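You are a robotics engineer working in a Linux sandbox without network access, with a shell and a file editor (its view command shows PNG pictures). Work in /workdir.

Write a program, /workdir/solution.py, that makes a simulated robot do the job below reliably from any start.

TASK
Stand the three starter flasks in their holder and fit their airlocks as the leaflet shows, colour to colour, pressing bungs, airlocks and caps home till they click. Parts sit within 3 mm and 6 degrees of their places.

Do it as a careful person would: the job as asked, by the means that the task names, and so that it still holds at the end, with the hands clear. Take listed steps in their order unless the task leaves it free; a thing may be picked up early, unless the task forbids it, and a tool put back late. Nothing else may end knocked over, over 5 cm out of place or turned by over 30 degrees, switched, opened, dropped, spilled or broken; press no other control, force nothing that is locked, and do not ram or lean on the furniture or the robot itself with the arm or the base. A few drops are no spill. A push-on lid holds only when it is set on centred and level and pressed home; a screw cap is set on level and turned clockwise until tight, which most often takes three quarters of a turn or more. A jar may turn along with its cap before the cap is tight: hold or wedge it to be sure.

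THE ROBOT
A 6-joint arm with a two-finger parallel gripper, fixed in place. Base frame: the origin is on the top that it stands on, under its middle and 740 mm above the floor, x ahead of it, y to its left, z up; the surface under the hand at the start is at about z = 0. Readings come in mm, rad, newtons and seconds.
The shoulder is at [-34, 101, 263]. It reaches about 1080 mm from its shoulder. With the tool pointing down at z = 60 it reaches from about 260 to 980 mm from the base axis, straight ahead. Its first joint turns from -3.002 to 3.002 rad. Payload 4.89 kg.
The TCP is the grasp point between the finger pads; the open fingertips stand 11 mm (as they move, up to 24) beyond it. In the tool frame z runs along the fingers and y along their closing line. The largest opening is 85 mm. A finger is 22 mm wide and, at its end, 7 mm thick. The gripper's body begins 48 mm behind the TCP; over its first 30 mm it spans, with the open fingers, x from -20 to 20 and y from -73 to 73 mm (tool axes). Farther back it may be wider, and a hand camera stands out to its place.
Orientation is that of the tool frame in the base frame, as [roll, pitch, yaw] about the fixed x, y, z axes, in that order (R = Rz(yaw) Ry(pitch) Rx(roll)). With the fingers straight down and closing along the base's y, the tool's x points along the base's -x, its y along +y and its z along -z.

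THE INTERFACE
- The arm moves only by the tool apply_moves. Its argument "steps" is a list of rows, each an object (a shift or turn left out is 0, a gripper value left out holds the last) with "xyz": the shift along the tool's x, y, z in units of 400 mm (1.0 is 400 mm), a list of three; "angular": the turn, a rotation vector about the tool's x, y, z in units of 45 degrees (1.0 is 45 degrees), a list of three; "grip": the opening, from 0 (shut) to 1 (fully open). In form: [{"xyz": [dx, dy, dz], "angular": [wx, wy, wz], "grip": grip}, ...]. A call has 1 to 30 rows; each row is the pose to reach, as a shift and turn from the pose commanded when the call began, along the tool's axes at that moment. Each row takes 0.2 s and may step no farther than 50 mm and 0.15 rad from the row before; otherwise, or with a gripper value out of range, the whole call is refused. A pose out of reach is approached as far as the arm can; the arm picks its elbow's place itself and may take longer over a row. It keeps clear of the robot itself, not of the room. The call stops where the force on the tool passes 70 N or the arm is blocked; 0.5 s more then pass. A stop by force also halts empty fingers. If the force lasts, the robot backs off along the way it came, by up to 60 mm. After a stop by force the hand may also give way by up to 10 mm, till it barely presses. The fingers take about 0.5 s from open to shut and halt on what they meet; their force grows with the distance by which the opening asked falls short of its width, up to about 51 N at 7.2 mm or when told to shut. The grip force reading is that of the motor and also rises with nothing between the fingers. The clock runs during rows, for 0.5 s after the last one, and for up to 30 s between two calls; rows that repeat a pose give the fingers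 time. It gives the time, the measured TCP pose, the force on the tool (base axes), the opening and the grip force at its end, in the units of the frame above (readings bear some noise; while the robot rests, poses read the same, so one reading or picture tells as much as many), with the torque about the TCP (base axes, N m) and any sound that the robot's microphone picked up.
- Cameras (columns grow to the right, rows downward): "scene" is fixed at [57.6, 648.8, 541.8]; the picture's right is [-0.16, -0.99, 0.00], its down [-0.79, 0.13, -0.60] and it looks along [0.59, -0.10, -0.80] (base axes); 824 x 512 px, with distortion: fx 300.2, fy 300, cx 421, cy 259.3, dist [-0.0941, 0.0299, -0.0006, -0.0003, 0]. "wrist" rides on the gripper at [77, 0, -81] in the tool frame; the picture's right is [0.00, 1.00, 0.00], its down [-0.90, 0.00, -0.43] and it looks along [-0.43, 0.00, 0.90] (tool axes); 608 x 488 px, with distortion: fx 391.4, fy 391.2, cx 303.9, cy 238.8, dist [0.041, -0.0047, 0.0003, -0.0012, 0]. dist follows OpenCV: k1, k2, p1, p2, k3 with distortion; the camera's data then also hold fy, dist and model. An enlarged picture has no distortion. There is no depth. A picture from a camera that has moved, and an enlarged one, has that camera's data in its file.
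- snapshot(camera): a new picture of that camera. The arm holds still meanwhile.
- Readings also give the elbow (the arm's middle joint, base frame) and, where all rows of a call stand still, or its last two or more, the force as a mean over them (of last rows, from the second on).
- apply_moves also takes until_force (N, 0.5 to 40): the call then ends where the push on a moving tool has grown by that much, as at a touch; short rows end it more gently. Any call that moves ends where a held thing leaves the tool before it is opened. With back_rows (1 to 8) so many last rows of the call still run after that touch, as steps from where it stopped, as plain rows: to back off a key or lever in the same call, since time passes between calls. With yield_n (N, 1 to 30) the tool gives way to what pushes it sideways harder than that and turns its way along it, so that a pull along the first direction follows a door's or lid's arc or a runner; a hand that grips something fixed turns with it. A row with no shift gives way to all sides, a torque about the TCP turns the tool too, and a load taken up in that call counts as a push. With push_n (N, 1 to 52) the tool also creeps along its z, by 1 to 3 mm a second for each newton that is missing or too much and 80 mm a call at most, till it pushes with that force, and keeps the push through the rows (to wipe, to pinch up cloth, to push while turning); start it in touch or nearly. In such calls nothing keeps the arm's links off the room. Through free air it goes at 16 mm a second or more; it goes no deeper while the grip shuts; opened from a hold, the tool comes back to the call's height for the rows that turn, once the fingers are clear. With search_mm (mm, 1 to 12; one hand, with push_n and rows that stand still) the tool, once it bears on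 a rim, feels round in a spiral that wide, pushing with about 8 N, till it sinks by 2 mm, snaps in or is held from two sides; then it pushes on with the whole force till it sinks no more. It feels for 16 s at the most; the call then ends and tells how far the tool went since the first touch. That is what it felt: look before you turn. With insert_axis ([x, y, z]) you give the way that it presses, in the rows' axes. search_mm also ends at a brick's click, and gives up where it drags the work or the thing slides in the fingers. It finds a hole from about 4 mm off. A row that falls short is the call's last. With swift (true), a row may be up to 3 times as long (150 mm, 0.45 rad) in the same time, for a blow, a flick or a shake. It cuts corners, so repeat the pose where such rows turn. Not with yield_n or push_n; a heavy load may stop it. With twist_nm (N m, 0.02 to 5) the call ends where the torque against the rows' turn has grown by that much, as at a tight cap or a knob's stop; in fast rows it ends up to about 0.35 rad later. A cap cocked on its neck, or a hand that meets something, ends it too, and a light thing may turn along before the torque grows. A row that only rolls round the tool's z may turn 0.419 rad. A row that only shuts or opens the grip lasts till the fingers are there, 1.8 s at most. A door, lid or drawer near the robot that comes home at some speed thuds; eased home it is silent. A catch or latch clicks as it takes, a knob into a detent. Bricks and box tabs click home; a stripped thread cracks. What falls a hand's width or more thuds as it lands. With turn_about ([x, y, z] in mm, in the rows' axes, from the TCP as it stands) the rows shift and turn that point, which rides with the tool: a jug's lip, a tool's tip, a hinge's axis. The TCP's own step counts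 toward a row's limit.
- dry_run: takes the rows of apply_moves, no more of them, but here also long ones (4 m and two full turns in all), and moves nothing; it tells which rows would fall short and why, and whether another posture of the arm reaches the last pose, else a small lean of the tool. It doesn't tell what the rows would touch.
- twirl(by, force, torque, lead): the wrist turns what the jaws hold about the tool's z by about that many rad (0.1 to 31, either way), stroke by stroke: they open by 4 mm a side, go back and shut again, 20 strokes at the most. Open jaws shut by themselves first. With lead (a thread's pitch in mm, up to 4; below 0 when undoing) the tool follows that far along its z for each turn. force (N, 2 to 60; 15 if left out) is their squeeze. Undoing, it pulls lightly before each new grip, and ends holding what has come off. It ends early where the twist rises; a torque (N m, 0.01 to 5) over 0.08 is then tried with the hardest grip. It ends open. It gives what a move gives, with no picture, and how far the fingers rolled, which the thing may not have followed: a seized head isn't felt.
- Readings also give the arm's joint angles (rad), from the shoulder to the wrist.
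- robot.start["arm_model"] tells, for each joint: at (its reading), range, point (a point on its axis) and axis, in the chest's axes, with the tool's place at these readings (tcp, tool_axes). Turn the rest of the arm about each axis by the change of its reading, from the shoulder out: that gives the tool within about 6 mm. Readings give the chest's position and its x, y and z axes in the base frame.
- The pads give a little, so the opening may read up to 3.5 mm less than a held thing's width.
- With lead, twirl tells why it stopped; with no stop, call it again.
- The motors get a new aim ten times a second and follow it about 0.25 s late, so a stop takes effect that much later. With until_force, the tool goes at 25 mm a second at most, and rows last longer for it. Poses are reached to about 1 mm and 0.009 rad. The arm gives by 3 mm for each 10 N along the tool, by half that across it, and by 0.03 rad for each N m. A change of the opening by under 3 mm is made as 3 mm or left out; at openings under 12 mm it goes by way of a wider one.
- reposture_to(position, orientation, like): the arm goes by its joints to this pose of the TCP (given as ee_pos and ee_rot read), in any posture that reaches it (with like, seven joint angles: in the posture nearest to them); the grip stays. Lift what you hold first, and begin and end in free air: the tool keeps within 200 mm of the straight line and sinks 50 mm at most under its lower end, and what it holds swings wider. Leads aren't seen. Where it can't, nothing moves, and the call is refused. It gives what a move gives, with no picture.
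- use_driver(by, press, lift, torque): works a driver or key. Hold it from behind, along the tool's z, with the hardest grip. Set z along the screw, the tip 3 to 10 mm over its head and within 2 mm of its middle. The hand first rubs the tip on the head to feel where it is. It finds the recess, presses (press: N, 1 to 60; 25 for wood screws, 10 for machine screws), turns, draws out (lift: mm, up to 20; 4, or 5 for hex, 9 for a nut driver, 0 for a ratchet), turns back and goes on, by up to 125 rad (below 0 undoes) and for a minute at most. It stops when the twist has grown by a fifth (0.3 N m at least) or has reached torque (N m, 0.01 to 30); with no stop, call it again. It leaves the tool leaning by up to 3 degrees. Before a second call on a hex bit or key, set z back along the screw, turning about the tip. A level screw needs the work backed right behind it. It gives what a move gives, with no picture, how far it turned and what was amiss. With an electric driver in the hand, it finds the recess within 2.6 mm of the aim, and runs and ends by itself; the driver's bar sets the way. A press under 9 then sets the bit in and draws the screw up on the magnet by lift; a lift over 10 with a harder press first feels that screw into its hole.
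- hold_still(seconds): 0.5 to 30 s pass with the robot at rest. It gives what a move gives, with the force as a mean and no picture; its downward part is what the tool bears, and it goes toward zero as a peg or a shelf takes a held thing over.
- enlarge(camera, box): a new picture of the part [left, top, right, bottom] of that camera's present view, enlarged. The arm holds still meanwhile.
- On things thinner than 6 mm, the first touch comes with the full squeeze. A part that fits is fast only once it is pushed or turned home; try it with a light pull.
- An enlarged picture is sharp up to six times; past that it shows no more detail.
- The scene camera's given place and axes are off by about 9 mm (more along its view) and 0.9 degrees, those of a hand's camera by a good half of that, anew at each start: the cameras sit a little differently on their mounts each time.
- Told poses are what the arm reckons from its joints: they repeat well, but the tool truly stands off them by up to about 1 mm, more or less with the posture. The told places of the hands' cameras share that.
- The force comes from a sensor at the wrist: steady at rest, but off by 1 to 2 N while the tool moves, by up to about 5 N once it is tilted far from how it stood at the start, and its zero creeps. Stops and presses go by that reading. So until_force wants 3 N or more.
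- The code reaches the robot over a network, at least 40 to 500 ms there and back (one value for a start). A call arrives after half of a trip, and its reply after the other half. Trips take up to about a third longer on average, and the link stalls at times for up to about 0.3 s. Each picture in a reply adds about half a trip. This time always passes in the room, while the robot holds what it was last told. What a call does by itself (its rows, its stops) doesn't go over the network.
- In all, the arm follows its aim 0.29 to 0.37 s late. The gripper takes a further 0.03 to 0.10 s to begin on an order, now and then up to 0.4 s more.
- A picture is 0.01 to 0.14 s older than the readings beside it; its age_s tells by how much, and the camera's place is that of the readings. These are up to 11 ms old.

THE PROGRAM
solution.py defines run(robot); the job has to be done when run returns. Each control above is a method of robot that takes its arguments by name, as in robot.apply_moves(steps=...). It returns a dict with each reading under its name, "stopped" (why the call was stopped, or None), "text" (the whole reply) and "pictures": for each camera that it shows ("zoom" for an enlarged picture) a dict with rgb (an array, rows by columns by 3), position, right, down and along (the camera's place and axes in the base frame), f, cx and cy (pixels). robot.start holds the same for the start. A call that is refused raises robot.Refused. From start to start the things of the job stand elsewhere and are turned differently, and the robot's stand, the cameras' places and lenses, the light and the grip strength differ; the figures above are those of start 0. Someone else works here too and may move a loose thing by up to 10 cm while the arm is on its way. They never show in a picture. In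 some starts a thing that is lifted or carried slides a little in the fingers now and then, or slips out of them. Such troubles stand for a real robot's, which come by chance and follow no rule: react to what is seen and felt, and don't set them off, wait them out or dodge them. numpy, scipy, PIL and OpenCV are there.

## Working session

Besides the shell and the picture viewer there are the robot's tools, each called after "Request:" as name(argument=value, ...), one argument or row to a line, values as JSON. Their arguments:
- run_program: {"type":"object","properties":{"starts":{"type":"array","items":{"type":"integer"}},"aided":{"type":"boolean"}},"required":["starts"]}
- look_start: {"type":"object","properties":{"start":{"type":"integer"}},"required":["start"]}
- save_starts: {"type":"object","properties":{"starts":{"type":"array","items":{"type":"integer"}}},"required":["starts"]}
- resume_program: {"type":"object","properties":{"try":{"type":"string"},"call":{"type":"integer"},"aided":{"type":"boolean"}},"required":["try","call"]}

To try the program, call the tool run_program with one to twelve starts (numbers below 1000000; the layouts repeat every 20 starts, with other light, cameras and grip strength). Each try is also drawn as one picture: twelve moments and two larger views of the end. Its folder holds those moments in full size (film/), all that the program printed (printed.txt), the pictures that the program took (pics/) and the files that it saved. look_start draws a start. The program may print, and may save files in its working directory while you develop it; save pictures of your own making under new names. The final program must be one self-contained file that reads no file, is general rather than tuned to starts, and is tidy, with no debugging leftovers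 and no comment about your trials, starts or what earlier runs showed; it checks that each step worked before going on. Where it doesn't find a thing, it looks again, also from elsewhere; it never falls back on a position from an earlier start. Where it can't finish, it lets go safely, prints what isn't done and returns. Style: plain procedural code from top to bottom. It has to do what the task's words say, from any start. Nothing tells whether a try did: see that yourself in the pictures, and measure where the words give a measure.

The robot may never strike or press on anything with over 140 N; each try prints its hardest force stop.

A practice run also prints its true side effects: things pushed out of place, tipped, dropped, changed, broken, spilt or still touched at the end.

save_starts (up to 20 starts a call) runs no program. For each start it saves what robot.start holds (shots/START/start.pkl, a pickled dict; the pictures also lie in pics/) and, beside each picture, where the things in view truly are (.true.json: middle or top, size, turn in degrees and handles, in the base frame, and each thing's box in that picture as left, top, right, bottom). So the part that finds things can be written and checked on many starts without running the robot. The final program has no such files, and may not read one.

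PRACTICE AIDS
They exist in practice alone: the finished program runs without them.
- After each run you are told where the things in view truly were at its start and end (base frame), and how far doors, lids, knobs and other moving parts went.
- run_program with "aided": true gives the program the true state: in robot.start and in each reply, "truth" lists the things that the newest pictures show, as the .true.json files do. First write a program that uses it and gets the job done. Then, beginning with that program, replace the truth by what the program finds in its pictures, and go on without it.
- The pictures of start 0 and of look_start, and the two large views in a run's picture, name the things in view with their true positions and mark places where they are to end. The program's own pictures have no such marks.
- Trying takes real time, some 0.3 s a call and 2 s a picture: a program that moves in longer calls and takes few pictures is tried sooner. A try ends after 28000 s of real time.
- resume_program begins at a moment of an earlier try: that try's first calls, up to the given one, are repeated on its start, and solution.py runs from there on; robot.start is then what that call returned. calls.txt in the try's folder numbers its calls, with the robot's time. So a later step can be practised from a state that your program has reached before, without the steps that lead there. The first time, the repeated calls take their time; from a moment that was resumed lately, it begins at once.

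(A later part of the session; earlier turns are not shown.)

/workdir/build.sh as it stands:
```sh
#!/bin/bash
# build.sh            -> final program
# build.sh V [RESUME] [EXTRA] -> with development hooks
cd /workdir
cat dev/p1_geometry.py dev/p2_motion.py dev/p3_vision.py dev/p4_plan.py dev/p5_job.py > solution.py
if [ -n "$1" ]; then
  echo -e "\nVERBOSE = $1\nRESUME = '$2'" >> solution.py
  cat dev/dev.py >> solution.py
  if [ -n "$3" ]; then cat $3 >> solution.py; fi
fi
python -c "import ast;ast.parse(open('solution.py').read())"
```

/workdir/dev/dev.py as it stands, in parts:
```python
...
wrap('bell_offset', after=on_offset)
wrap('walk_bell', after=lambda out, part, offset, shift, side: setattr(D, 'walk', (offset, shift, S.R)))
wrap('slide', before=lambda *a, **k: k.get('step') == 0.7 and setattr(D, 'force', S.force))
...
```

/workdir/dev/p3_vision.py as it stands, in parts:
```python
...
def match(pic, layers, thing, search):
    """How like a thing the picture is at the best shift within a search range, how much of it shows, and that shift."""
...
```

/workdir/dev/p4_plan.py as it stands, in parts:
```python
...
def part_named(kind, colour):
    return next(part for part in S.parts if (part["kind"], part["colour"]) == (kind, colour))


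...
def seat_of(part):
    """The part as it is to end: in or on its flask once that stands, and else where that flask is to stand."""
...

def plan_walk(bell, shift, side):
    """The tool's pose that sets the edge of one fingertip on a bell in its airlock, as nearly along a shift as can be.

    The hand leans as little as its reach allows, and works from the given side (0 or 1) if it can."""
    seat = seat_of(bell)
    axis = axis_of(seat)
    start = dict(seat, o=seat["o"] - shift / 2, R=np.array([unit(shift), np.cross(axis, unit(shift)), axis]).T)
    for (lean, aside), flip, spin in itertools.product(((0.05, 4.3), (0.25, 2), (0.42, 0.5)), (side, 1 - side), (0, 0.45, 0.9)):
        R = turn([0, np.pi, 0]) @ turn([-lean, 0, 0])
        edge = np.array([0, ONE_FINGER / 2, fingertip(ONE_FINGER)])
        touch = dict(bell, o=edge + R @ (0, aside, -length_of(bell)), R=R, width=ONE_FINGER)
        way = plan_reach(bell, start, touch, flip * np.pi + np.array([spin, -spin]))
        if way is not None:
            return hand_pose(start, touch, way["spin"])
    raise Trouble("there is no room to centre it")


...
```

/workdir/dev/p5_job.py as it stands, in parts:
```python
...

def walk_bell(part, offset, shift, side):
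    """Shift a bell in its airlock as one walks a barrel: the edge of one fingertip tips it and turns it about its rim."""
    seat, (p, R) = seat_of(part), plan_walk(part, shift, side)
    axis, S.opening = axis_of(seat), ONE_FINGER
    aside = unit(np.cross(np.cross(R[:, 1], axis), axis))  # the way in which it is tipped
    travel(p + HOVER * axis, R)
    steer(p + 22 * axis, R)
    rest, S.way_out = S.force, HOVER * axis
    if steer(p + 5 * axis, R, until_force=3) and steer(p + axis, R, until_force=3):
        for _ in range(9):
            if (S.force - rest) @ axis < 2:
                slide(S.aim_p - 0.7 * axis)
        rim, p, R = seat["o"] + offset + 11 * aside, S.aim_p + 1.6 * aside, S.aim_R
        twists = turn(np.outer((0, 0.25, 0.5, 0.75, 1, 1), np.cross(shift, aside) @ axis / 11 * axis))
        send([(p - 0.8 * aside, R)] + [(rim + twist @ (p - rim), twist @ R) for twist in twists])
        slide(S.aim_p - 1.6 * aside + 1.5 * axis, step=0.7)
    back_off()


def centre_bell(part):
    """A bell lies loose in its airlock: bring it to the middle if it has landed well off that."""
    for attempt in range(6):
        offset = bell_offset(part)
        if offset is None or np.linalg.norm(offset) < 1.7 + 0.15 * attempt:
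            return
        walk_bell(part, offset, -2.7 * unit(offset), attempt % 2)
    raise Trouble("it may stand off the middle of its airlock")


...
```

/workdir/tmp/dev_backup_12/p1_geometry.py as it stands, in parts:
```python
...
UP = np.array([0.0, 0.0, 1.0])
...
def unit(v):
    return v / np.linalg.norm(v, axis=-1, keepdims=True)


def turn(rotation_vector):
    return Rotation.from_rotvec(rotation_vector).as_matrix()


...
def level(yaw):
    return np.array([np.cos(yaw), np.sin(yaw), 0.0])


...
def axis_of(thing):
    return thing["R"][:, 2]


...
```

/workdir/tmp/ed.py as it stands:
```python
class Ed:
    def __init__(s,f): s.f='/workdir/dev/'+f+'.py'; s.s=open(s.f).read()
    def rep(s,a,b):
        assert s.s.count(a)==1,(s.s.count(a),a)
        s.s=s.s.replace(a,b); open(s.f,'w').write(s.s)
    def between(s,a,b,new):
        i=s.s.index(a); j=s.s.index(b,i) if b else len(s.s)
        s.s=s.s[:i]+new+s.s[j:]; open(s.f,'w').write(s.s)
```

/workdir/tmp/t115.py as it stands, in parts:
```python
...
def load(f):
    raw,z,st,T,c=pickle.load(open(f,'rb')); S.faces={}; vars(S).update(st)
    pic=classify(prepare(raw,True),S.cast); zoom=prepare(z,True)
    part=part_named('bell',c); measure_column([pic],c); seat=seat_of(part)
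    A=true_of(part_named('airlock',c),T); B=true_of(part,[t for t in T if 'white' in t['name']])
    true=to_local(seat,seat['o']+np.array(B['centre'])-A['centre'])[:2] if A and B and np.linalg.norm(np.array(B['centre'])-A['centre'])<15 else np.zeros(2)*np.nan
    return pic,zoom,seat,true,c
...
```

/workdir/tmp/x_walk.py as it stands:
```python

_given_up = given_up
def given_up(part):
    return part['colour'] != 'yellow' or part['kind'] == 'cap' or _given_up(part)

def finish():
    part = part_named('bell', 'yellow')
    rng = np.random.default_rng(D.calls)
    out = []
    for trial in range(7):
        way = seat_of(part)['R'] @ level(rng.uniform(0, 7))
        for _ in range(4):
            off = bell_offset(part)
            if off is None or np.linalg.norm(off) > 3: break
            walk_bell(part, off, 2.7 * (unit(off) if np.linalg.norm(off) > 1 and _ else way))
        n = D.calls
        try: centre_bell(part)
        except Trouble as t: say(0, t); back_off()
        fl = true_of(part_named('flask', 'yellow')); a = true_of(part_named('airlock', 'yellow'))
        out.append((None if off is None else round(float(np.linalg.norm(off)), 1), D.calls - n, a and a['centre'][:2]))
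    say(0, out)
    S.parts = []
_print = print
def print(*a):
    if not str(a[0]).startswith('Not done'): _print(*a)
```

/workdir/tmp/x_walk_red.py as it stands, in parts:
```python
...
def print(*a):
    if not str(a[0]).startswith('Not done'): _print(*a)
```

Request:
resume_program(
  try="113_start119",
  call=282,
  aided=true,
)

```text
start 119: the program ran to its end; ended at 650 s after 56 calls; force stops 0; side effects: none; picture: runs/114_start119/film.png
truly, at the start (base frame, mm): red taped flask middle [184.0, 307.0, 70.0], turned -8.0 degrees; white airlock bell middle [147.0, 768.0, 21.0], turned -46.0 degrees; yellow taped flask middle [361.0, 371.0, 70.0], turned -40.0 degrees; white airlock bell middle [16.0, 680.0, 21.0], turned -5.0 degrees; blue taped flask middle [56.0, 206.0, 70.0], turned 127.0 degrees; white airlock bell middle [243.0, 776.0, 21.0], turned 59.0 degrees; red bung middle [434.0, 830.0, 16.0], turned 86.0 degrees; red banded airlock middle [263.0, 933.0, 17.0], turned -27.0 degrees; red dust cap middle [381.0, 551.0, 6.0], turned 50.0 degrees; yellow bung middle [328.0, 829.0, 16.0], turned -52.0 degrees; yellow banded airlock middle [107.0, 470.0, 23.0], turned 167.0 degrees; yellow dust cap middle [411.0, 710.0, 6.0], turned 67.0 degrees; blue bung middle [122.0, 925.0, 16.0], turned 131.0 degrees; blue banded airlock middle [204.0, 668.0, 25.0], turned 5.0 degrees; blue dust cap middle [-154.0, 739.0, 6.0], turned -42.0 degrees; airlock leaflet middle [-129.0, 464.0, 133.0], turned 90.0 degrees
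truly, at the end (base frame, mm): red taped flask middle [193.0, 432.0, 76.0], turned 11.0 degrees; white airlock bell middle [194.0, 648.0, 185.0], turned -47.0 degrees; yellow taped flask middle [191.0, 544.0, 78.0], turned -9.0 degrees; white airlock bell middle [16.0, 680.0, 21.0], turned -5.0 degrees; blue taped flask middle [194.0, 648.0, 76.0], turned 30.0 degrees; white airlock bell middle [186.0, 550.0, 187.0], turned 59.0 degrees; red bung middle [193.0, 432.0, 142.0], turned 165.0 degrees; red banded airlock middle [193.0, 432.0, 177.0], turned -41.0 degrees; red dust cap middle [381.0, 551.0, 6.0], turned 50.0 degrees; yellow bung middle [188.0, 547.0, 144.0], turned -56.0 degrees; yellow banded airlock middle [186.0, 550.0, 179.0], turned -62.0 degrees; yellow dust cap middle [411.0, 710.0, 6.0], turned 67.0 degrees; blue bung middle [194.0, 648.0, 142.0], turned 66.0 degrees; blue banded airlock middle [194.0, 648.0, 177.0], turned -28.0 degrees; blue dust cap middle [-154.0, 739.0, 6.0], turned -42.0 degrees; airlock leaflet middle [-129.0, 464.0, 133.0], turned 90.0 degrees
  OFFSET yellow 285 [-2.2  3.4 -0.3] 4.0 true [-1.6  3.5  0. ]
start [-2.2  3.4 -0.3]
  WALK yellow from [-4. -0.] moved [0.5 1.1] finger y at 14 F [-1.1  0.5  3.1]
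  OFFSET yellow 298 [-1.   3.6 -0.3] 3.7 true [-1.6  3.5  0. ]
side 0 [-1.   3.6 -0.3] 90.06882421882929
  WALK yellow from [-3.7  0. ] moved [ 0.2 -0.7] finger y at 14 F [-0.9  0.3  3.2]
  OFFSET yellow 312 [-1.6  3.2 -0.3] 3.6 true [-1.6  3.5  0. ]
side 0 [-1.6  3.2 -0.3] 90.07257518945752
  WALK yellow from [-3.6 -0. ] moved [ 2.2 -0.9] finger y at 166 F [-1.4 -0.1  4.7]
  OFFSET yellow 325 [-1.4  0.8 -0.1] 1.6 true [-1.6  0.5  0. ]
side 1 [-1.4  0.8 -0.1] -150.11158377809434
  WALK yellow from [-1.6  0. ] moved [2.6 0.3] finger y at 166 F [-1.3 -0.7  4.3]
  OFFSET yellow 338 [ 1.  -0.2  0.1] 1.0 true [ 0.4 -0.5  0. ]
side 1 [ 1.  -0.2  0.1] 179.9250310854024
```

```bash
cd /workdir; cat > tmp/t158.py <<'E'
exec(open('/workdir/tmp/lib.py').read())
import glob,re
rows=[]
for f in sorted(glob.glob('runs/1[01]*/full.txt')):
    d=os.path.dirname(f); last=None
    for l in open(f):
        m=re.match(r'\s*OFFSET (\w+) (\d+) \[(.*?)\]',l)
        w=re.match(r'\s*WALK (\w+) from \[(.*?)\] moved \[(.*?)\] finger y at (-?\d+)',l)
        if w and last and w[1]==last[0]=='yellow':
            p=f'{d}/log/p{last[1]-1:04d}.pkl'
            if not os.path.exists(p): continue
            vars(S).update(pickle.load(open(p,'rb'))[1])
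            ax=axis_of(part_named('flask','yellow')); down=unit(ax*(1,1,0))
            fr=np.array(w[2].split(),float); mv=np.array(w[3].split(),float)
            if fr[0]>-1.5: continue
            sh=-unit(last[2]); aside=-np.cross(ax,sh)*(1 if abs(int(w[4]))<90 else -1)
            rows.append((aside@down,sh@down,-fr[0],mv[0],int(w[4])))
        if m: last=(m[1],int(m[2]),np.array(m[3].split(),float))
R=np.array(rows); print(len(R))
for lo,hi in ((-1,-.6),(-.6,-.2),(-.2,.2),(.2,.6),(.6,1.01)):
    for a,b in ((-1.01,0),(0,1.01)):
        k=(R[:,0]>=lo)&(R[:,0]<hi)&(R[:,1]>=a)&(R[:,1]<b)
        if k.any(): print('aside.down',lo,hi,'shift',('uphill','downhill')[a==0],k.sum(),'mean %.1f'%R[k,3].mean(),'fail %.2f'%(R[k,3]<0.8).mean())
E
python3 tmp/t158.py
```

```text
182
aside.down -1 -0.6 shift uphill 27 mean 1.9 fail 0.19
aside.down -1 -0.6 shift downhill 13 mean 1.9 fail 0.08
aside.down -0.6 -0.2 shift uphill 23 mean 0.6 fail 0.70
aside.down -0.6 -0.2 shift downhill 6 mean 1.7 fail 0.00
aside.down -0.2 0.2 shift uphill 41 mean 0.7 fail 0.61
aside.down -0.2 0.2 shift downhill 6 mean 1.1 fail 0.33
aside.down 0.2 0.6 shift uphill 19 mean 0.6 fail 0.79
aside.down 0.2 0.6 shift downhill 15 mean 0.6 fail 0.67
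aside.down 0.6 1.01 shift uphill 17 mean 1.3 fail 0.35
aside.down 0.6 1.01 shift downhill 15 mean 0.8 fail 0.60
```

```bash
cd /workdir; cat >> tmp/t158.py <<'E'
print()
for lo,hi in ((1.5,2.5),(2.5,3.2),(3.2,3.6),(3.6,5)):
    for a,b in ((-1.01,-.8),(-.8,0),(0,1.01)):
        k=(R[:,2]>=lo)&(R[:,2]<hi)&(R[:,1]>=a)&(R[:,1]<b)
        if k.any(): print('offset',lo,hi,'shift.down',a,b,k.sum(),'mean %.1f'%R[k,3].mean(),'fail %.2f'%(R[k,3]<0.8).mean())
import collections
c=collections.defaultdict(list)
for f in sorted(glob.glob('runs/1[01]*/full.txt')):
    for l in open(f):
        w=re.match(r'\s*WALK (\w+) from \[(.*?)\] moved \[(.*?)\] finger y at (-?\d+)',l)
        if w and float(w[2].split()[0])<-1.5: c[f[5:8],w[1]=='yellow'].append(float(w[3].split()[0]))
for k,v in sorted(c.items()): print(k,len(v),'mean %.1f'%np.mean(v),'fail %.2f'%np.mean(np.array(v)<0.8))
E
python3 tmp/t158.py | tail -n +12
```

```text
offset 1.5 2.5 shift.down -1.01 -0.8 9 mean 0.8 fail 0.56
offset 1.5 2.5 shift.down -0.8 0 3 mean 1.0 fail 0.33
offset 1.5 2.5 shift.down 0 1.01 15 mean 0.7 fail 0.60
offset 2.5 3.2 shift.down -1.01 -0.8 22 mean 0.6 fail 0.68
offset 2.5 3.2 shift.down -0.8 0 11 mean 1.8 fail 0.27
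offset 2.5 3.2 shift.down 0 1.01 19 mean 0.8 fail 0.58
offset 3.2 3.6 shift.down -1.01 -0.8 21 mean 0.5 fail 0.71
offset 3.2 3.6 shift.down -0.8 0 18 mean 1.5 fail 0.33
offset 3.2 3.6 shift.down 0 1.01 14 mean 1.8 fail 0.07
offset 3.6 5 shift.down -1.01 -0.8 31 mean 0.7 fail 0.68
offset 3.6 5 shift.down -0.8 0 12 mean 2.0 fail 0.08
offset 3.6 5 shift.down 0 1.01 7 mean 1.7 fail 0.14
('100', True) 81 mean 0.5 fail 0.70
('101', True) 25 mean 1.1 fail 0.40
('102', True) 38 mean 1.8 fail 0.18
('103', True) 2 mean 2.1 fail 0.00
('105', True) 4 mean 1.6 fail 0.25
('106', False) 1 mean 2.4 fail 0.00
('106', True) 7 mean 1.4 fail 0.29
('107', False) 3 mean 2.6 fail 0.00
('107', True) 5 mean 1.7 fail 0.40
('109', False) 16 mean 2.0 fail 0.06
('110', False) 44 mean 1.9 fail 0.16
('111', False) 4 mean 1.6 fail 0.25
('111', True) 4 mean 1.6 fail 0.25
('113', False) 3 mean 2.9 fail 0.00
('113', True) 10 mean 0.8 fail 0.70
('114', True) 4 mean 1.4 fail 0.50
```

```bash
cd /workdir; sed -i "s#for f in sorted(glob.glob('runs/1\[01\]\*/full.txt')):#for f in sorted(glob.glob('runs/10[2-9]*/full.txt')+glob.glob('runs/11*/full.txt')):#" tmp/t158.py; python3 tmp/t158.py | head -26
```

```text
75
aside.down -1 -0.6 shift uphill 14 mean 2.5 fail 0.00
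aside.down -1 -0.6 shift downhill 7 mean 2.1 fail 0.14
aside.down -0.6 -0.2 shift uphill 7 mean 2.0 fail 0.14
aside.down -0.6 -0.2 shift downhill 2 mean 2.8 fail 0.00
aside.down -0.2 0.2 shift uphill 18 mean 1.3 fail 0.33
aside.down -0.2 0.2 shift downhill 1 mean 2.8 fail 0.00
aside.down 0.2 0.6 shift uphill 16 mean 0.7 fail 0.75
aside.down 0.2 0.6 shift downhill 1 mean 2.3 fail 0.00
aside.down 0.6 1.01 shift uphill 8 mean 1.6 fail 0.25
aside.down 0.6 1.01 shift downhill 1 mean 2.6 fail 0.00

offset 1.5 2.5 shift.down -1.01 -0.8 6 mean 1.5 fail 0.33
offset 1.5 2.5 shift.down 0 1.01 2 mean 2.7 fail 0.00
offset 2.5 3.2 shift.down -1.01 -0.8 6 mean 1.7 fail 0.33
offset 2.5 3.2 shift.down -0.8 0 8 mean 2.2 fail 0.12
offset 2.5 3.2 shift.down 0 1.01 1 mean 2.8 fail 0.00
offset 3.2 3.6 shift.down -1.01 -0.8 10 mean 1.1 fail 0.50
offset 3.2 3.6 shift.down -0.8 0 6 mean 2.1 fail 0.17
offset 3.2 3.6 shift.down 0 1.01 5 mean 2.4 fail 0.00
offset 3.6 5 shift.down -1.01 -0.8 19 mean 0.9 fail 0.53
offset 3.6 5 shift.down -0.8 0 8 mean 2.2 fail 0.00
offset 3.6 5 shift.down 0 1.01 4 mean 2.0 fail 0.25
('102', True) 38 mean 1.8 fail 0.18
('103', True) 2 mean 2.1 fail 0.00
('105', True) 4 mean 1.6 fail 0.25
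```

```bash
cd /workdir; python3 - <<'E'
import sys; sys.path.insert(0,'/workdir/tmp')
from ed import Ed
e=Ed('p4_plan')
e.rep("def plan_walk(bell, shift, side):","def plan_walk(bell, shift, uphill):")
e.rep("The hand leans as little as its reach allows, and works from the given side (0 or 1) if it can.","The hand leans as little as its reach allows. If it can, it takes the bell by its uphill or downhill side, as asked.")
e.rep('''    for (lean, aside), flip, spin in itertools.product(((0.05, 4.3), (0.25, 2), (0.42, 0.5)), (side, 1 - side), (0, 0.45, 0.9)):
''','''    flips = (np.pi, 0) if (np.cross(axis, shift)[2] > 0) == uphill else (0, np.pi)
    for (lean, aside), flip, spin in itertools.product(((0.05, 4.3), (0.25, 2), (0.42, 0.5)), flips, (0, 0.45, 0.9)):
''')
e.rep("flip * np.pi + np.array([spin, -spin]))","flip + np.array([spin, -spin]))")
e=Ed('p5_job')
e.rep("def walk_bell(part, offset, shift, side):","def walk_bell(part, offset, shift, uphill):")
e.rep("plan_walk(part, shift, side)","plan_walk(part, shift, uphill)")
e.rep("-2.7 * unit(offset), attempt % 2)","-2.7 * unit(offset), uphill=attempt % 3 < 2)")
e=Ed('dev')
e.rep("after=lambda out, part, offset, shift, side: setattr","after=lambda out, part, offset, shift, uphill: setattr")
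s=open('/workdir/tmp/x_walk.py').read()
s=s.replace("if np.linalg.norm(off) > 1 and _ else way))","if np.linalg.norm(off) > 1 and _ else way), True)")
s=s.replace("way = seat_of(part)['R'] @ level(rng.uniform(0, 7))","ax = axis_of(seat_of(part)); way = unit(np.cross(ax, np.cross(ax, UP))) @ turn(rng.normal() * 0.6 * ax).T")
open('/workdir/tmp/x_walk.py','w').write(s)
E
./build.sh 0 "" tmp/x_walk.py
```

```text
(no output)
```

Request:
run_program(
  starts=[1179,1181,1172,1189],
  aided=true,
)

```text
start 1179: the program ran to its end; ended at 818 s after 540 calls; force stops 0; side effects: none; picture: runs/115_start1179/film.png
truly, at the start (base frame, mm): red taped flask middle [184.0, 307.0, 70.0], turned -8.0 degrees; white airlock bell middle [147.0, 768.0, 21.0], turned -46.0 degrees; yellow taped flask middle [361.0, 371.0, 70.0], turned -40.0 degrees; white airlock bell middle [16.0, 680.0, 21.0], turned -5.0 degrees; blue taped flask middle [56.0, 206.0, 70.0], turned 127.0 degrees; white airlock bell middle [243.0, 776.0, 21.0], turned 59.0 degrees; red bung middle [434.0, 830.0, 16.0], turned 86.0 degrees; red banded airlock middle [263.0, 933.0, 17.0], turned -27.0 degrees; red dust cap middle [381.0, 551.0, 6.0], turned 50.0 degrees; yellow bung middle [328.0, 829.0, 16.0], turned -52.0 degrees; yellow banded airlock middle [107.0, 470.0, 23.0], turned 167.0 degrees; yellow dust cap middle [411.0, 710.0, 6.0], turned 67.0 degrees; blue bung middle [122.0, 925.0, 16.0], turned 131.0 degrees; blue banded airlock middle [204.0, 668.0, 25.0], turned 5.0 degrees; blue dust cap middle [-154.0, 739.0, 6.0], turned -42.0 degrees
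truly, at the end (base frame, mm): red taped flask middle [184.0, 307.0, 70.0], turned -8.0 degrees; white airlock bell middle [147.0, 768.0, 21.0], turned -46.0 degrees; yellow taped flask middle [191.0, 544.0, 78.0], turned -9.0 degrees; white airlock bell middle [16.0, 680.0, 21.0], turned -5.0 degrees; blue taped flask middle [56.0, 206.0, 70.0], turned 127.0 degrees; white airlock bell middle [185.0, 551.0, 187.0], turned 63.0 degrees; red bung middle [434.0, 830.0, 16.0], turned 86.0 degrees; red banded airlock middle [263.0, 933.0, 17.0], turned -27.0 degrees; red dust cap middle [381.0, 551.0, 6.0], turned 50.0 degrees; yellow bung middle [188.0, 547.0, 144.0], turned -45.0 degrees; yellow banded airlock middle [186.0, 549.0, 179.0], turned -174.0 degrees; yellow dust cap middle [411.0, 710.0, 6.0], turned 67.0 degrees; blue bung middle [122.0, 925.0, 16.0], turned 131.0 degrees; blue banded airlock middle [56.0, 480.0, 17.0], turned -7.0 degrees; blue dust cap middle [-154.0, 739.0, 6.0], turned -42.0 degrees; airlock leaflet middle [-129.0, 464.0, 133.0], turned 90.0 degrees
[(3.4, 15, [188.0, 551.0]), (2.5, 28, [185.0, 549.0]), (4.0, 54, [185.0, 549.0]), (3.0, 16, [185.0, 549.0]), (3.7, 41, [185.0, 549.0]), (3.1, 29, [185.0, 549.0]), (3.8, 16, [186.0, 549.0])]

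start 1181: the program ran to its end; ended at 690 s after 514 calls; force stops 0; side effects: none; picture: runs/115_start1181/film.png
truly, at the start (base frame, mm): red taped flask middle [1093.0, -148.0, 70.0], turned -129.0 degrees; white airlock bell middle [798.0, -151.0, 21.0], turned -102.0 degrees; yellow taped flask middle [945.0, -374.0, 70.0], turned -95.0 degrees; white airlock bell middle [573.0, -144.0, 21.0], turned -166.0 degrees; blue taped flask middle [771.0, -21.0, 70.0], turned 78.0 degrees; white airlock bell middle [709.0, -391.0, 21.0], turned 94.0 degrees; red bung middle [398.0, -164.0, 16.0], turned -30.0 degrees; red banded airlock middle [497.0, -213.0, 17.0], turned 162.0 degrees; red dust cap middle [397.0, -265.0, 6.0], turned 17.0 degrees; yellow bung middle [648.0, -366.0, 16.0], turned -7.0 degrees; yellow banded airlock middle [805.0, -349.0, 22.0], turned -48.0 degrees; yellow dust cap middle [654.0, -120.0, 6.0], turned 107.0 degrees; blue bung middle [547.0, -526.0, 16.0], turned -122.0 degrees; blue banded airlock middle [521.0, -318.0, 17.0], turned 95.0 degrees; blue dust cap middle [407.0, -347.0, 6.0], turned 23.0 degrees; grain hopper middle [215.0, -322.0, 50.0], turned -90.0 degrees
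truly, at the end (base frame, mm): red taped flask middle [1093.0, -148.0, 70.0], turned -129.0 degrees; white airlock bell middle [798.0, -151.0, 21.0], turned -102.0 degrees; yellow taped flask middle [756.0, -258.0, 79.0], turned 38.0 degrees; white airlock bell middle [748.0, -264.0, 187.0], turned 151.0 degrees; blue taped flask middle [771.0, -21.0, 70.0], turned 78.0 degrees; white airlock bell middle [709.0, -391.0, 21.0], turned 94.0 degrees; red bung middle [398.0, -164.0, 16.0], turned -30.0 degrees; red banded airlock middle [497.0, -213.0, 17.0], turned 162.0 degrees; red dust cap middle [397.0, -265.0, 6.0], turned 17.0 degrees; yellow bung middle [752.0, -261.0, 144.0], turned -3.0 degrees; yellow banded airlock middle [749.0, -263.0, 179.0], turned 95.0 degrees; yellow dust cap middle [654.0, -120.0, 6.0], turned 107.0 degrees; blue bung middle [547.0, -526.0, 16.0], turned -122.0 degrees; blue banded airlock middle [521.0, -318.0, 17.0], turned 95.0 degrees; blue dust cap middle [407.0, -347.0, 6.0], turned 23.0 degrees; airlock leaflet middle [846.0, -572.0, 133.0], turned 171.0 degrees
[(3.3, 16, [750.0, -265.0]), (1.1, 15, [749.0, -263.0]), (3.5, 15, [749.0, -262.0]), (4.0, 54, [748.0, -262.0]), (3.1, 27, [750.0, -264.0]), (3.7, 29, [749.0, -263.0]), (3.1, 15, [749.0, -263.0])]

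start 1172: the program ran to its end; ended at 636 s after 477 calls; force stops 0; side effects: none; picture: runs/115_start1172/film.png
truly, at the start (base frame, mm): red taped flask middle [379.0, -129.0, 70.0], turned -18.0 degrees; white airlock bell middle [247.0, -755.0, 21.0], turned 67.0 degrees; yellow taped flask middle [390.0, -364.0, 70.0], turned -9.0 degrees; white airlock bell middle [556.0, -692.0, 21.0], turned 112.0 degrees; blue taped flask middle [109.0, -275.0, 70.0], turned 77.0 degrees; white airlock bell middle [361.0, -470.0, 21.0], turned 0.0 degrees; red bung middle [501.0, -645.0, 16.0], turned 103.0 degrees; red banded airlock middle [215.0, -704.0, 17.0], turned -89.0 degrees; red dust cap middle [374.0, -264.0, 6.0], turned -159.0 degrees; yellow bung middle [218.0, -599.0, 16.0], turned -172.0 degrees; yellow banded airlock middle [415.0, -496.0, 17.0], turned -34.0 degrees; yellow dust cap middle [298.0, -605.0, 6.0], turned -103.0 degrees; blue bung middle [94.0, -720.0, 16.0], turned 92.0 degrees; blue banded airlock middle [328.0, -710.0, 17.0], turned -108.0 degrees; blue dust cap middle [113.0, -420.0, 6.0], turned 2.0 degrees
truly, at the end (base frame, mm): red taped flask middle [379.0, -129.0, 70.0], turned -18.0 degrees; white airlock bell middle [264.0, -350.0, 187.0], turned 120.0 degrees; yellow taped flask middle [259.0, -344.0, 78.0], turned -76.0 degrees; white airlock bell middle [556.0, -692.0, 21.0], turned 112.0 degrees; blue taped flask middle [109.0, -275.0, 70.0], turned 77.0 degrees; white airlock bell middle [361.0, -470.0, 21.0], turned 0.0 degrees; red bung middle [501.0, -645.0, 16.0], turned 103.0 degrees; red banded airlock middle [215.0, -704.0, 17.0], turned -89.0 degrees; red dust cap middle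 [374.0, -264.0, 6.0], turned -159.0 degrees; yellow bung middle [262.0, -348.0, 144.0], turned -165.0 degrees; yellow banded airlock middle [263.0, -350.0, 179.0], turned -123.0 degrees; yellow dust cap middle [298.0, -605.0, 6.0], turned -103.0 degrees; blue bung middle [94.0, -720.0, 16.0], turned 92.0 degrees; blue banded airlock middle [328.0, -710.0, 17.0], turned -108.0 degrees; blue dust cap middle [113.0, -420.0, 6.0], turned 2.0 degrees; airlock leaflet middle [592.0, -291.0, 133.0], turned -88.0 degrees
yellow flask: the arm was stopped on its way (stopped in row 5: the held thing left the tool; the commanded pose is now the measured one)
[(4.0, 29, [265.0, -349.0]), (3.5, 16, [265.0, -348.0]), (3.0, 17, [265.0, -349.0]), (3.5, 17, [263.0, -350.0]), (3.4, 28, [264.0, -350.0]), (4.0, 44, [264.0, -349.0]), (3.3, 28, [263.0, -350.0])]

start 1189: the program ran to its end; ended at 567 s after 378 calls; force stops 0; side effects: none; picture: runs/115_start1189/film.png
truly, at the start (base frame, mm): red taped flask middle [904.0, -85.0, 70.0], turned -175.0 degrees; white airlock bell middle [525.0, -476.0, 21.0], turned -167.0 degrees; yellow taped flask middle [1037.0, -117.0, 70.0], turned 100.0 degrees; white airlock bell middle [748.0, -169.0, 21.0], turned -38.0 degrees; blue taped flask middle [1069.0, -354.0, 70.0], turned -149.0 degrees; white airlock bell middle [501.0, -253.0, 21.0], turned -67.0 degrees; red bung middle [653.0, -303.0, 16.0], turned 33.0 degrees; red banded airlock middle [484.0, -562.0, 17.0], turned -3.0 degrees; red dust cap middle [665.0, -598.0, 6.0], turned -126.0 degrees; yellow bung middle [699.0, -95.0, 16.0], turned 103.0 degrees; yellow banded airlock middle [717.0, -383.0, 17.0], turned -153.0 degrees; yellow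 dust cap middle [847.0, -357.0, 6.0], turned 3.0 degrees; blue bung middle [552.0, -53.0, 16.0], turned -100.0 degrees; blue banded airlock middle [924.0, -418.0, 17.0], turned 167.0 degrees; blue dust cap middle [555.0, -344.0, 6.0], turned 172.0 degrees; grain hopper middle [315.0, -322.0, 50.0], turned -90.0 degrees
truly, at the end (base frame, mm): red taped flask middle [904.0, -85.0, 70.0], turned -175.0 degrees; white airlock bell middle [848.0, -263.0, 187.0], turned -161.0 degrees; yellow taped flask middle [856.0, -258.0, 78.0], turned 14.0 degrees; white airlock bell middle [748.0, -169.0, 21.0], turned -38.0 degrees; blue taped flask middle [1069.0, -354.0, 70.0], turned -149.0 degrees; white airlock bell middle [501.0, -253.0, 21.0], turned -67.0 degrees; red bung middle [653.0, -303.0, 16.0], turned 33.0 degrees; red banded airlock middle [484.0, -562.0, 17.0], turned -3.0 degrees; red dust cap middle [665.0, -598.0, 6.0], turned -126.0 degrees; yellow bung middle [852.0, -261.0, 144.0], turned 95.0 degrees; yellow banded airlock middle [849.0, -262.0, 179.0], turned 113.0 degrees; yellow dust cap middle [847.0, -357.0, 6.0], turned 3.0 degrees; blue bung middle [552.0, -53.0, 16.0], turned -100.0 degrees; blue banded airlock middle [924.0, -418.0, 17.0], turned 167.0 degrees; blue dust cap middle [555.0, -344.0, 6.0], turned 172.0 degrees; airlock leaflet middle [973.0, -557.0, 133.0], turned 180.0 degrees
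[(3.8, 15, [852.0, -265.0]), (3.6, 15, [852.0, -265.0]), (4.2, 15, [851.0, -265.0]), (1.5, 14, [851.0, -264.0]), (3.6, 16, [851.0, -264.0]), (3.5, 14, [850.0, -263.0]), (3.5, 15, [849.0, -262.0])]
```

```bash
cd /workdir; cp -r dev tmp/dev_backup_13; ls -t tmp/x*.py dev/x*.py dev/e*.py tmp/e*.py 2>/dev/null | tr '\n' ' '; echo; grep -l "push_n\|search_mm\|twirl\|yield_n" runs/*/solution.py | cut -d/ -f2 | tr '\n' ' '; echo; ls dev
```

```text
tmp/x_walk.py tmp/x_c.py tmp/x_walk_red.py tmp/x_push.py tmp/x_empty.py tmp/x_top.py tmp/x_nudge.py tmp/x_wall.py tmp/x_fall2.py tmp/x_fall.py tmp/e105.py tmp/e104.py tmp/x_surv.py tmp/e103.py tmp/x_ramp.py tmp/x_oor.py tmp/x_drop.py tmp/e_fix.py tmp/e91.py tmp/e90.py tmp/x_stress.py tmp/x_rock.py tmp/x_text.py tmp/x_yellow.py tmp/x_tuck.py tmp/x_scan2.py tmp/x_flasks.py tmp/x_scan.py tmp/x_press2.py tmp/x_press.py tmp/x_probe.py tmp/x_h33.py dev/x_exp.py dev/x_survey.py dev/x_shapes.py tmp/ed.py dev/e3.py dev/e2.py dev/e1.py 
008_start8 009_start8 010_start8 011_start8 015_start8 018_start8 026_start8 
base0.py
dev.py
e1.py
e2.py
e3.py
p1_geometry.py
p2_motion.py
p3_vision.py
p4_plan.py
p5_job.py
survey0.py
x_exp.py
x_shapes.py
x_survey.py
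```

```bash
cd /workdir; for f in tmp/x_press.py tmp/x_press2.py tmp/x_rock.py tmp/x_tuck.py tmp/x_ramp.py; do echo "#### $f"; cat $f | cut -c1-190 | head -48; done; for r in 008 009 010 011 015 018 026; do echo "## $r"; grep -h "push_n\|search_mm\|twirl\|yield_n" runs/${r}_start8/solution.py | cut -c1-200 | head -4; done
```

```text
#### tmp/x_press.py

def measure(part, tag, rest):
    pics = [take_picture()]
    adjust(pics, [freedom([part], part['o'], np.eye(3), (1.5, 1.5, 1), (0.03, 0.03, 0))], (6, 3, 2, 2))
    t = true_of(part)
    H = S.holder
    say(0, tag, 'F', ((S.force - rest) @ H['R']).round(), 'tcp', to_local(H, S.p), 'axis', np.degrees(axis_of(part) @ H['R'])[:2], 'mid', to_local(H, middle_of(part)), 'true', to_local(H, np

def experiment():
    np.set_printoptions(precision=2)
    part = part_named('flask', 'yellow')
    H = S.holder
    narrow = H['R'] @ level(0.77)
    seat = dict(part, R=np.eye(3), o=on_axis(part, 140) - 140 * UP)
    push = grasps_for(part, [(140, 0, (0,), 0)])[0]
    spins = np.arange(48) * np.pi / 24
    p, R = hand_pose(seat, push, spins)
    cost = crowding(p, R, 28, None, [part], 2) + 300 * (1 - abs(R[:, :, 1] @ narrow))
    i = np.argmin(cost); p, R = p[i], R[i]
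    S.opening = 28.0
    travel(p + 30 * UP, R)
    rest = S.force
    measure(part, 'free', rest)
    steer(p - 8 * UP, R, until_force=5)
    for f in (10, 20, 30, 40, 50, 56, 62, 64):
        push_with(f, UP, rest)
        measure(part, f, rest)
    for side in (6, 12, 18):
        v = 62 * UP + side * narrow
        for k in range(2):
            push_with(np.linalg.norm(v), unit(v), rest)
        measure(part, f'side {side}', rest)
    for k in range(2):
        note(S.robot.hold_still(seconds=10))
        measure(part, 'wait', rest)
    for f in (40, 20, 5):
        push_with(f, UP, rest)
        measure(part, f, rest)
    slide(S.p + 20 * UP)
    measure(part, 'free', rest)
#### tmp/x_press2.py

def measure(part, tag, rest):
    pics = [take_picture()]
    adjust(pics, [freedom(column('yellow'), part['o'], np.eye(3), (1.5, 1.5, 1), (0.03, 0.03, 0))], (6, 3, 2, 2))
    t = true_of(part)
    H = S.holder
    say(0, tag, 'F', ((S.force - rest) @ H['R']).round(), 'tcp', to_local(H, S.p), 'axis', np.degrees(axis_of(part) @ H['R'])[:2], 'mid', to_local(H, middle_of(part)), 'true', to_local(H, np

def experiment():
    np.set_printoptions(precision=2)
    part = part_named('flask', 'yellow')
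    H = S.holder
    narrow = H['R'] @ level(0.77)
    bung = part_named('bung', 'yellow')
    seat = dict(bung, R=np.eye(3), o=on_axis(bung, 32) - 32 * UP - 8 * narrow)
    push = grasps_for(bung, [(32, 0, (0,), 0)])[0]
    spins = np.arange(48) * np.pi / 24
    p, R = hand_pose(seat, push, spins)
    cost = crowding(p + 3 * UP, R, 0, None, [part, bung], 2) + 300 * (1 - abs(R[:, :, 1] @ narrow))
    i = np.argmin(cost); p, R = p[i], R[i]
    S.opening = 0.0
    travel(p + 30 * UP, R)
    rest = S.force
    measure(part, 'free', rest)
    steer(p - 8 * UP, R, until_force=5)
    for f in (10, 20, 30, 40, 50, 56, 62, 64):
        push_with(f, UP, rest)
        measure(part, f, rest)
    for side in (5, 10, 14):
        v = 62 * UP + side * narrow
        for k in range(2):
            push_with(np.linalg.norm(v), unit(v), rest)
        measure(part, f'side {side}', rest)
    for k in range(2):
        note(S.robot.hold_still(seconds=10))
        measure(part, 'wait', rest)
    for f in (40, 20, 5):
        push_with(f, UP, rest)
        measure(part, f, rest)
    slide(S.p + 20 * UP)
    measure(part, 'free', rest)
#### tmp/x_rock.py

def push_with(v, rest):
    return slide(S.aim_p + S.R @ (GIVE * ((S.force - rest - v) @ S.R)))

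def measure(part, tag, rest):
    pics = [take_picture()]
    adjust(pics, [freedom(column('yellow'), part['o'], np.eye(3), (1.5, 1.5, 1), (0.03, 0.03, 0))], (6, 3, 2, 2))
    t = true_of(part)
    H = S.holder
    say(0, tag, 'F', ((S.force - rest) @ H['R']).round(), 'tcp', to_local(H, S.p), 'axis', np.degrees(axis_of(part) @ H['R'])[:2], 'true', to_local(H, np.array(t['centre'])).round(1), t['til

def experiment():
    np.set_printoptions(precision=2)
    part = part_named('flask', 'yellow')
    H = S.holder
    narrow = H['R'] @ level(0.77)
    side = np.cross(UP, narrow)
    bung = part_named('bung', 'yellow')
    seat = dict(bung, R=np.eye(3), o=on_axis(bung, 32) - 32 * UP - 8 * narrow)
    push = grasps_for(bung, [(38, 32, 0, (0,), 0)])[0]
    spins = np.arange(48) * np.pi / 24
    p, R = hand_pose(seat, push, spins)
    p = p + (23.7 - fingertip(38)) * UP
    cost = crowding(p + 3 * UP, R, 0, None, [part, bung], 2) + 300 * (1 - abs(R[:, :, 1] @ narrow))
    i = np.argmin(cost); p, R = p[i], R[i]
    S.opening = 0.0
    travel(p + 30 * UP, R)
    rest = S.force
    measure(part, 'free', rest)
    steer(p - 8 * UP, R, until_force=5)
    for f in (15, 30, 45, 55, 58):
        push_with(f * UP, rest)
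    measure(part, 58, rest)
    for bias in (8, 14):
        for k in range(2):
            push_with(58 * UP + bias * narrow, rest)
        measure(part, f'bias {bias}', rest)
        for amp in (3, 5, 8):
            c = S.aim_p.copy()
            send([(c + amp * s * side, S.aim_R) for s in [1, 1, -1, -1] * 7 + [0, 0]])
            measure(part, f'rock {amp}', rest)
            for k in range(2):
                push_with(58 * UP + bias * narrow, rest)
            measure(part, f'  after', rest)
        for amp in (3, 5):
            c = S.aim_p.copy()
            send([(c + amp * (np.cos(a) * side + np.sin(a) * narrow), S.aim_R) for a in np.arange(28) * np.pi / 3] + [(c, S.aim_R)] * 2)
            measure(part, f'circle {amp}', rest)
#### tmp/x_tuck.py

def experiment():
    np.set_printoptions(precision=2)
    part = part_named('flask', 'yellow')
    H = S.holder
    HOLDS['flask'] = [(35, 105, 14, (0,), 0)]
    pick_up(part, [seat_of(part)])
    n = H['R'] @ np.array([0.707, 0.707, 0])
    POCKET_FIT['yellow'] = ((-1.1, -1.1, 2.7), (-0.055, 0.055, 0))
    seat, place = carry(part, seat_of(part))
    def spin_by(a):
        T = turn(a * axis_of(part))
        slide(part['o'] + T @ (S.aim_p - part['o']), T @ S.aim_R)
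    cur = np.arctan2(np.cross(S.R[:, 1], n) @ UP, S.R[:, 1] @ n)
    cur = (cur + np.pi / 2) % np.pi - np.pi / 2
    spin_by(cur)
    take_picture()
    spin_by(np.radians((13.5 - (true_of(part)['yaw'] - 90) + 11.25) % 22.5 - 11.25 - 3))
    look_at_load(part, seat)
    centre = to_world(H, (0, 0, 6))
    for k in range(4):
        bring(seat, 21)
        rest, T0 = S.force, np.array(S.reply['torque'])
        bring(seat, 3)
        off_p, off_R = S.aim_p - S.p, S.R.T @ S.aim_R
        def go(base, top, z, tag):
            axis = unit(135 * UP + (top - base) * n)
            R = align(axis_of(part), axis) @ S.R
            slide(centre + base * n + z * UP - R @ S.grasp['o'] + off_p, R @ off_R)
            take_picture(); t = true_of(part)
            F, T = S.force - rest, np.array(S.reply['torque']) - T0
            say(0, k, tag, (base, top, z), 'bottom %.2f %.2f' % ((part['o'] - centre) @ n, (part['o'] - centre)[2]), 'tilt %.2f' % np.degrees(axis_of(part) @ n), 'F %.1f %.1f' % (F @ n, F[2]
        go(2, 9, 4, 'a'); go(6, 9, 4, 'b'); go(6, 8, 0, 'c'); go(7, 6, -2, 'd'); go(8, 3, -4, 'e'); go(8, 0, -5, 'f'); go(0, 6, 2, 'g')
        slide(S.aim_p + 30 * UP)
        spin_by(np.radians(2))
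        look_at_load(part, seat)
#### tmp/x_ramp.py

def experiment():
    part = part_named('bell', 'blue')
    rng = np.random.default_rng(1)
    g = grasps_for(part, HOLDS['bell'][:1])[0]
    spins = np.arange(24) * np.pi / 12
    b = part_named('airlock', 'yellow')
    P, RR = hand_pose(dict(b, o=on_axis(b, 130)), g, spins); q = joints_for(P, RR)
    i = np.nanargmin(np.where(in_range(q), abs(q[:, 5]), np.nan))
    tp, tR = P[i], RR[i]
    travel(tp + 30 * UP, tR); slide(tp)
    show = lambda R: tuple((1000 * turn_vector(S.R @ R.T)).round().astype(int).tolist())
    out = []
    for k in range(14):
        send([(tp + 4 * UP, turn(0.03 * unit(rng.normal(size=3))) @ tR), (tp, tR)]); out.append(show(tR))
    print('tilt excursion', *out)
    out = []
    for k in range(14):
        R = turn(rng.normal(size=3) * 0.005) @ tR
        send([(tp + 4 * UP, turn((0.025, 0.025, 0.025)) @ R), (tp, R)]); out.append((show(tR), show(R)))
    print('scattered aims', *out)
    out = []
    for k in range(14):
        R = turn(0.03 * k * tR[:, 2]) @ tR
        send([(tp, R)]); out.append(show(R))
    print('spins', *out)
    out = []
    for k in range(14):
        send([(tp + rng.normal(size=3) * 3, R)]); out.append(show(R))
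    print('shifts', *out)
## 008
        send([(S.cp,S.cR)]*5,push_n=f); show('push %d'%f); sync()
        send([(S.cp,S.cR)]*5,push_n=f,insert_axis=(S.cR.T@-UP).tolist()); show('push %d'%f); sync()
        send([(S.cp,S.cR)]*5,push_n=f); show('push %d'%f); sync()
## 009
        send([(S.cp,S.cR)]*5,push_n=f,insert_axis=(S.cR.T@-UP).tolist()); show('push %d'%f); sync()
        send([(S.cp,S.cR)]*5,push_n=f,insert_axis=(S.cR.T@-UP).tolist()); show('push %d'%f); sync()
        send([(S.cp,S.cR)]*5,push_n=f); show('push %d'%f); sync()
## 010
    send([(S.cp,S.cR)]*8,push_n=12,yield_n=1); show('yield'); sync()
    send([(S.cp,S.cR)]*5,push_n=20,search_mm=4); show('search'); print(S.r['text']); sync()
## 011
    send([(S.cp,S.cR)]*5,push_n=40,search_mm=3); sh('search'); print(S.r['text'][:400]); sync()
## 015
        send([(S.cp,S.cR)]*8,push_n=f); sh('push %d'%f); sync()
## 018
            send([(S.cp,Rot.from_rotvec([0,0,a*(i+1)/8]).as_matrix()@S.cR) for i in range(8)],push_n=f); sh('twist %d'%f); sync()
## 026
        send([(S.cp,S.cR)]*5,push_n=f,insert_axis=(S.cR.T@-UP).tolist()); sh('push %d'%f); sync()
```

```bash
cd /workdir; ./build.sh; cp solution.py tmp/final_116.py; wc -l solution.py; grep -n "pickle\|truth\|open(\|VERBOSE" solution.py | head; python3 -m pyflakes solution.py 2>&1 | head -5; awk 'length>130' solution.py | wc -l
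```

```text
1952 solution.py
python3.13: No module named pyflakes
2
```

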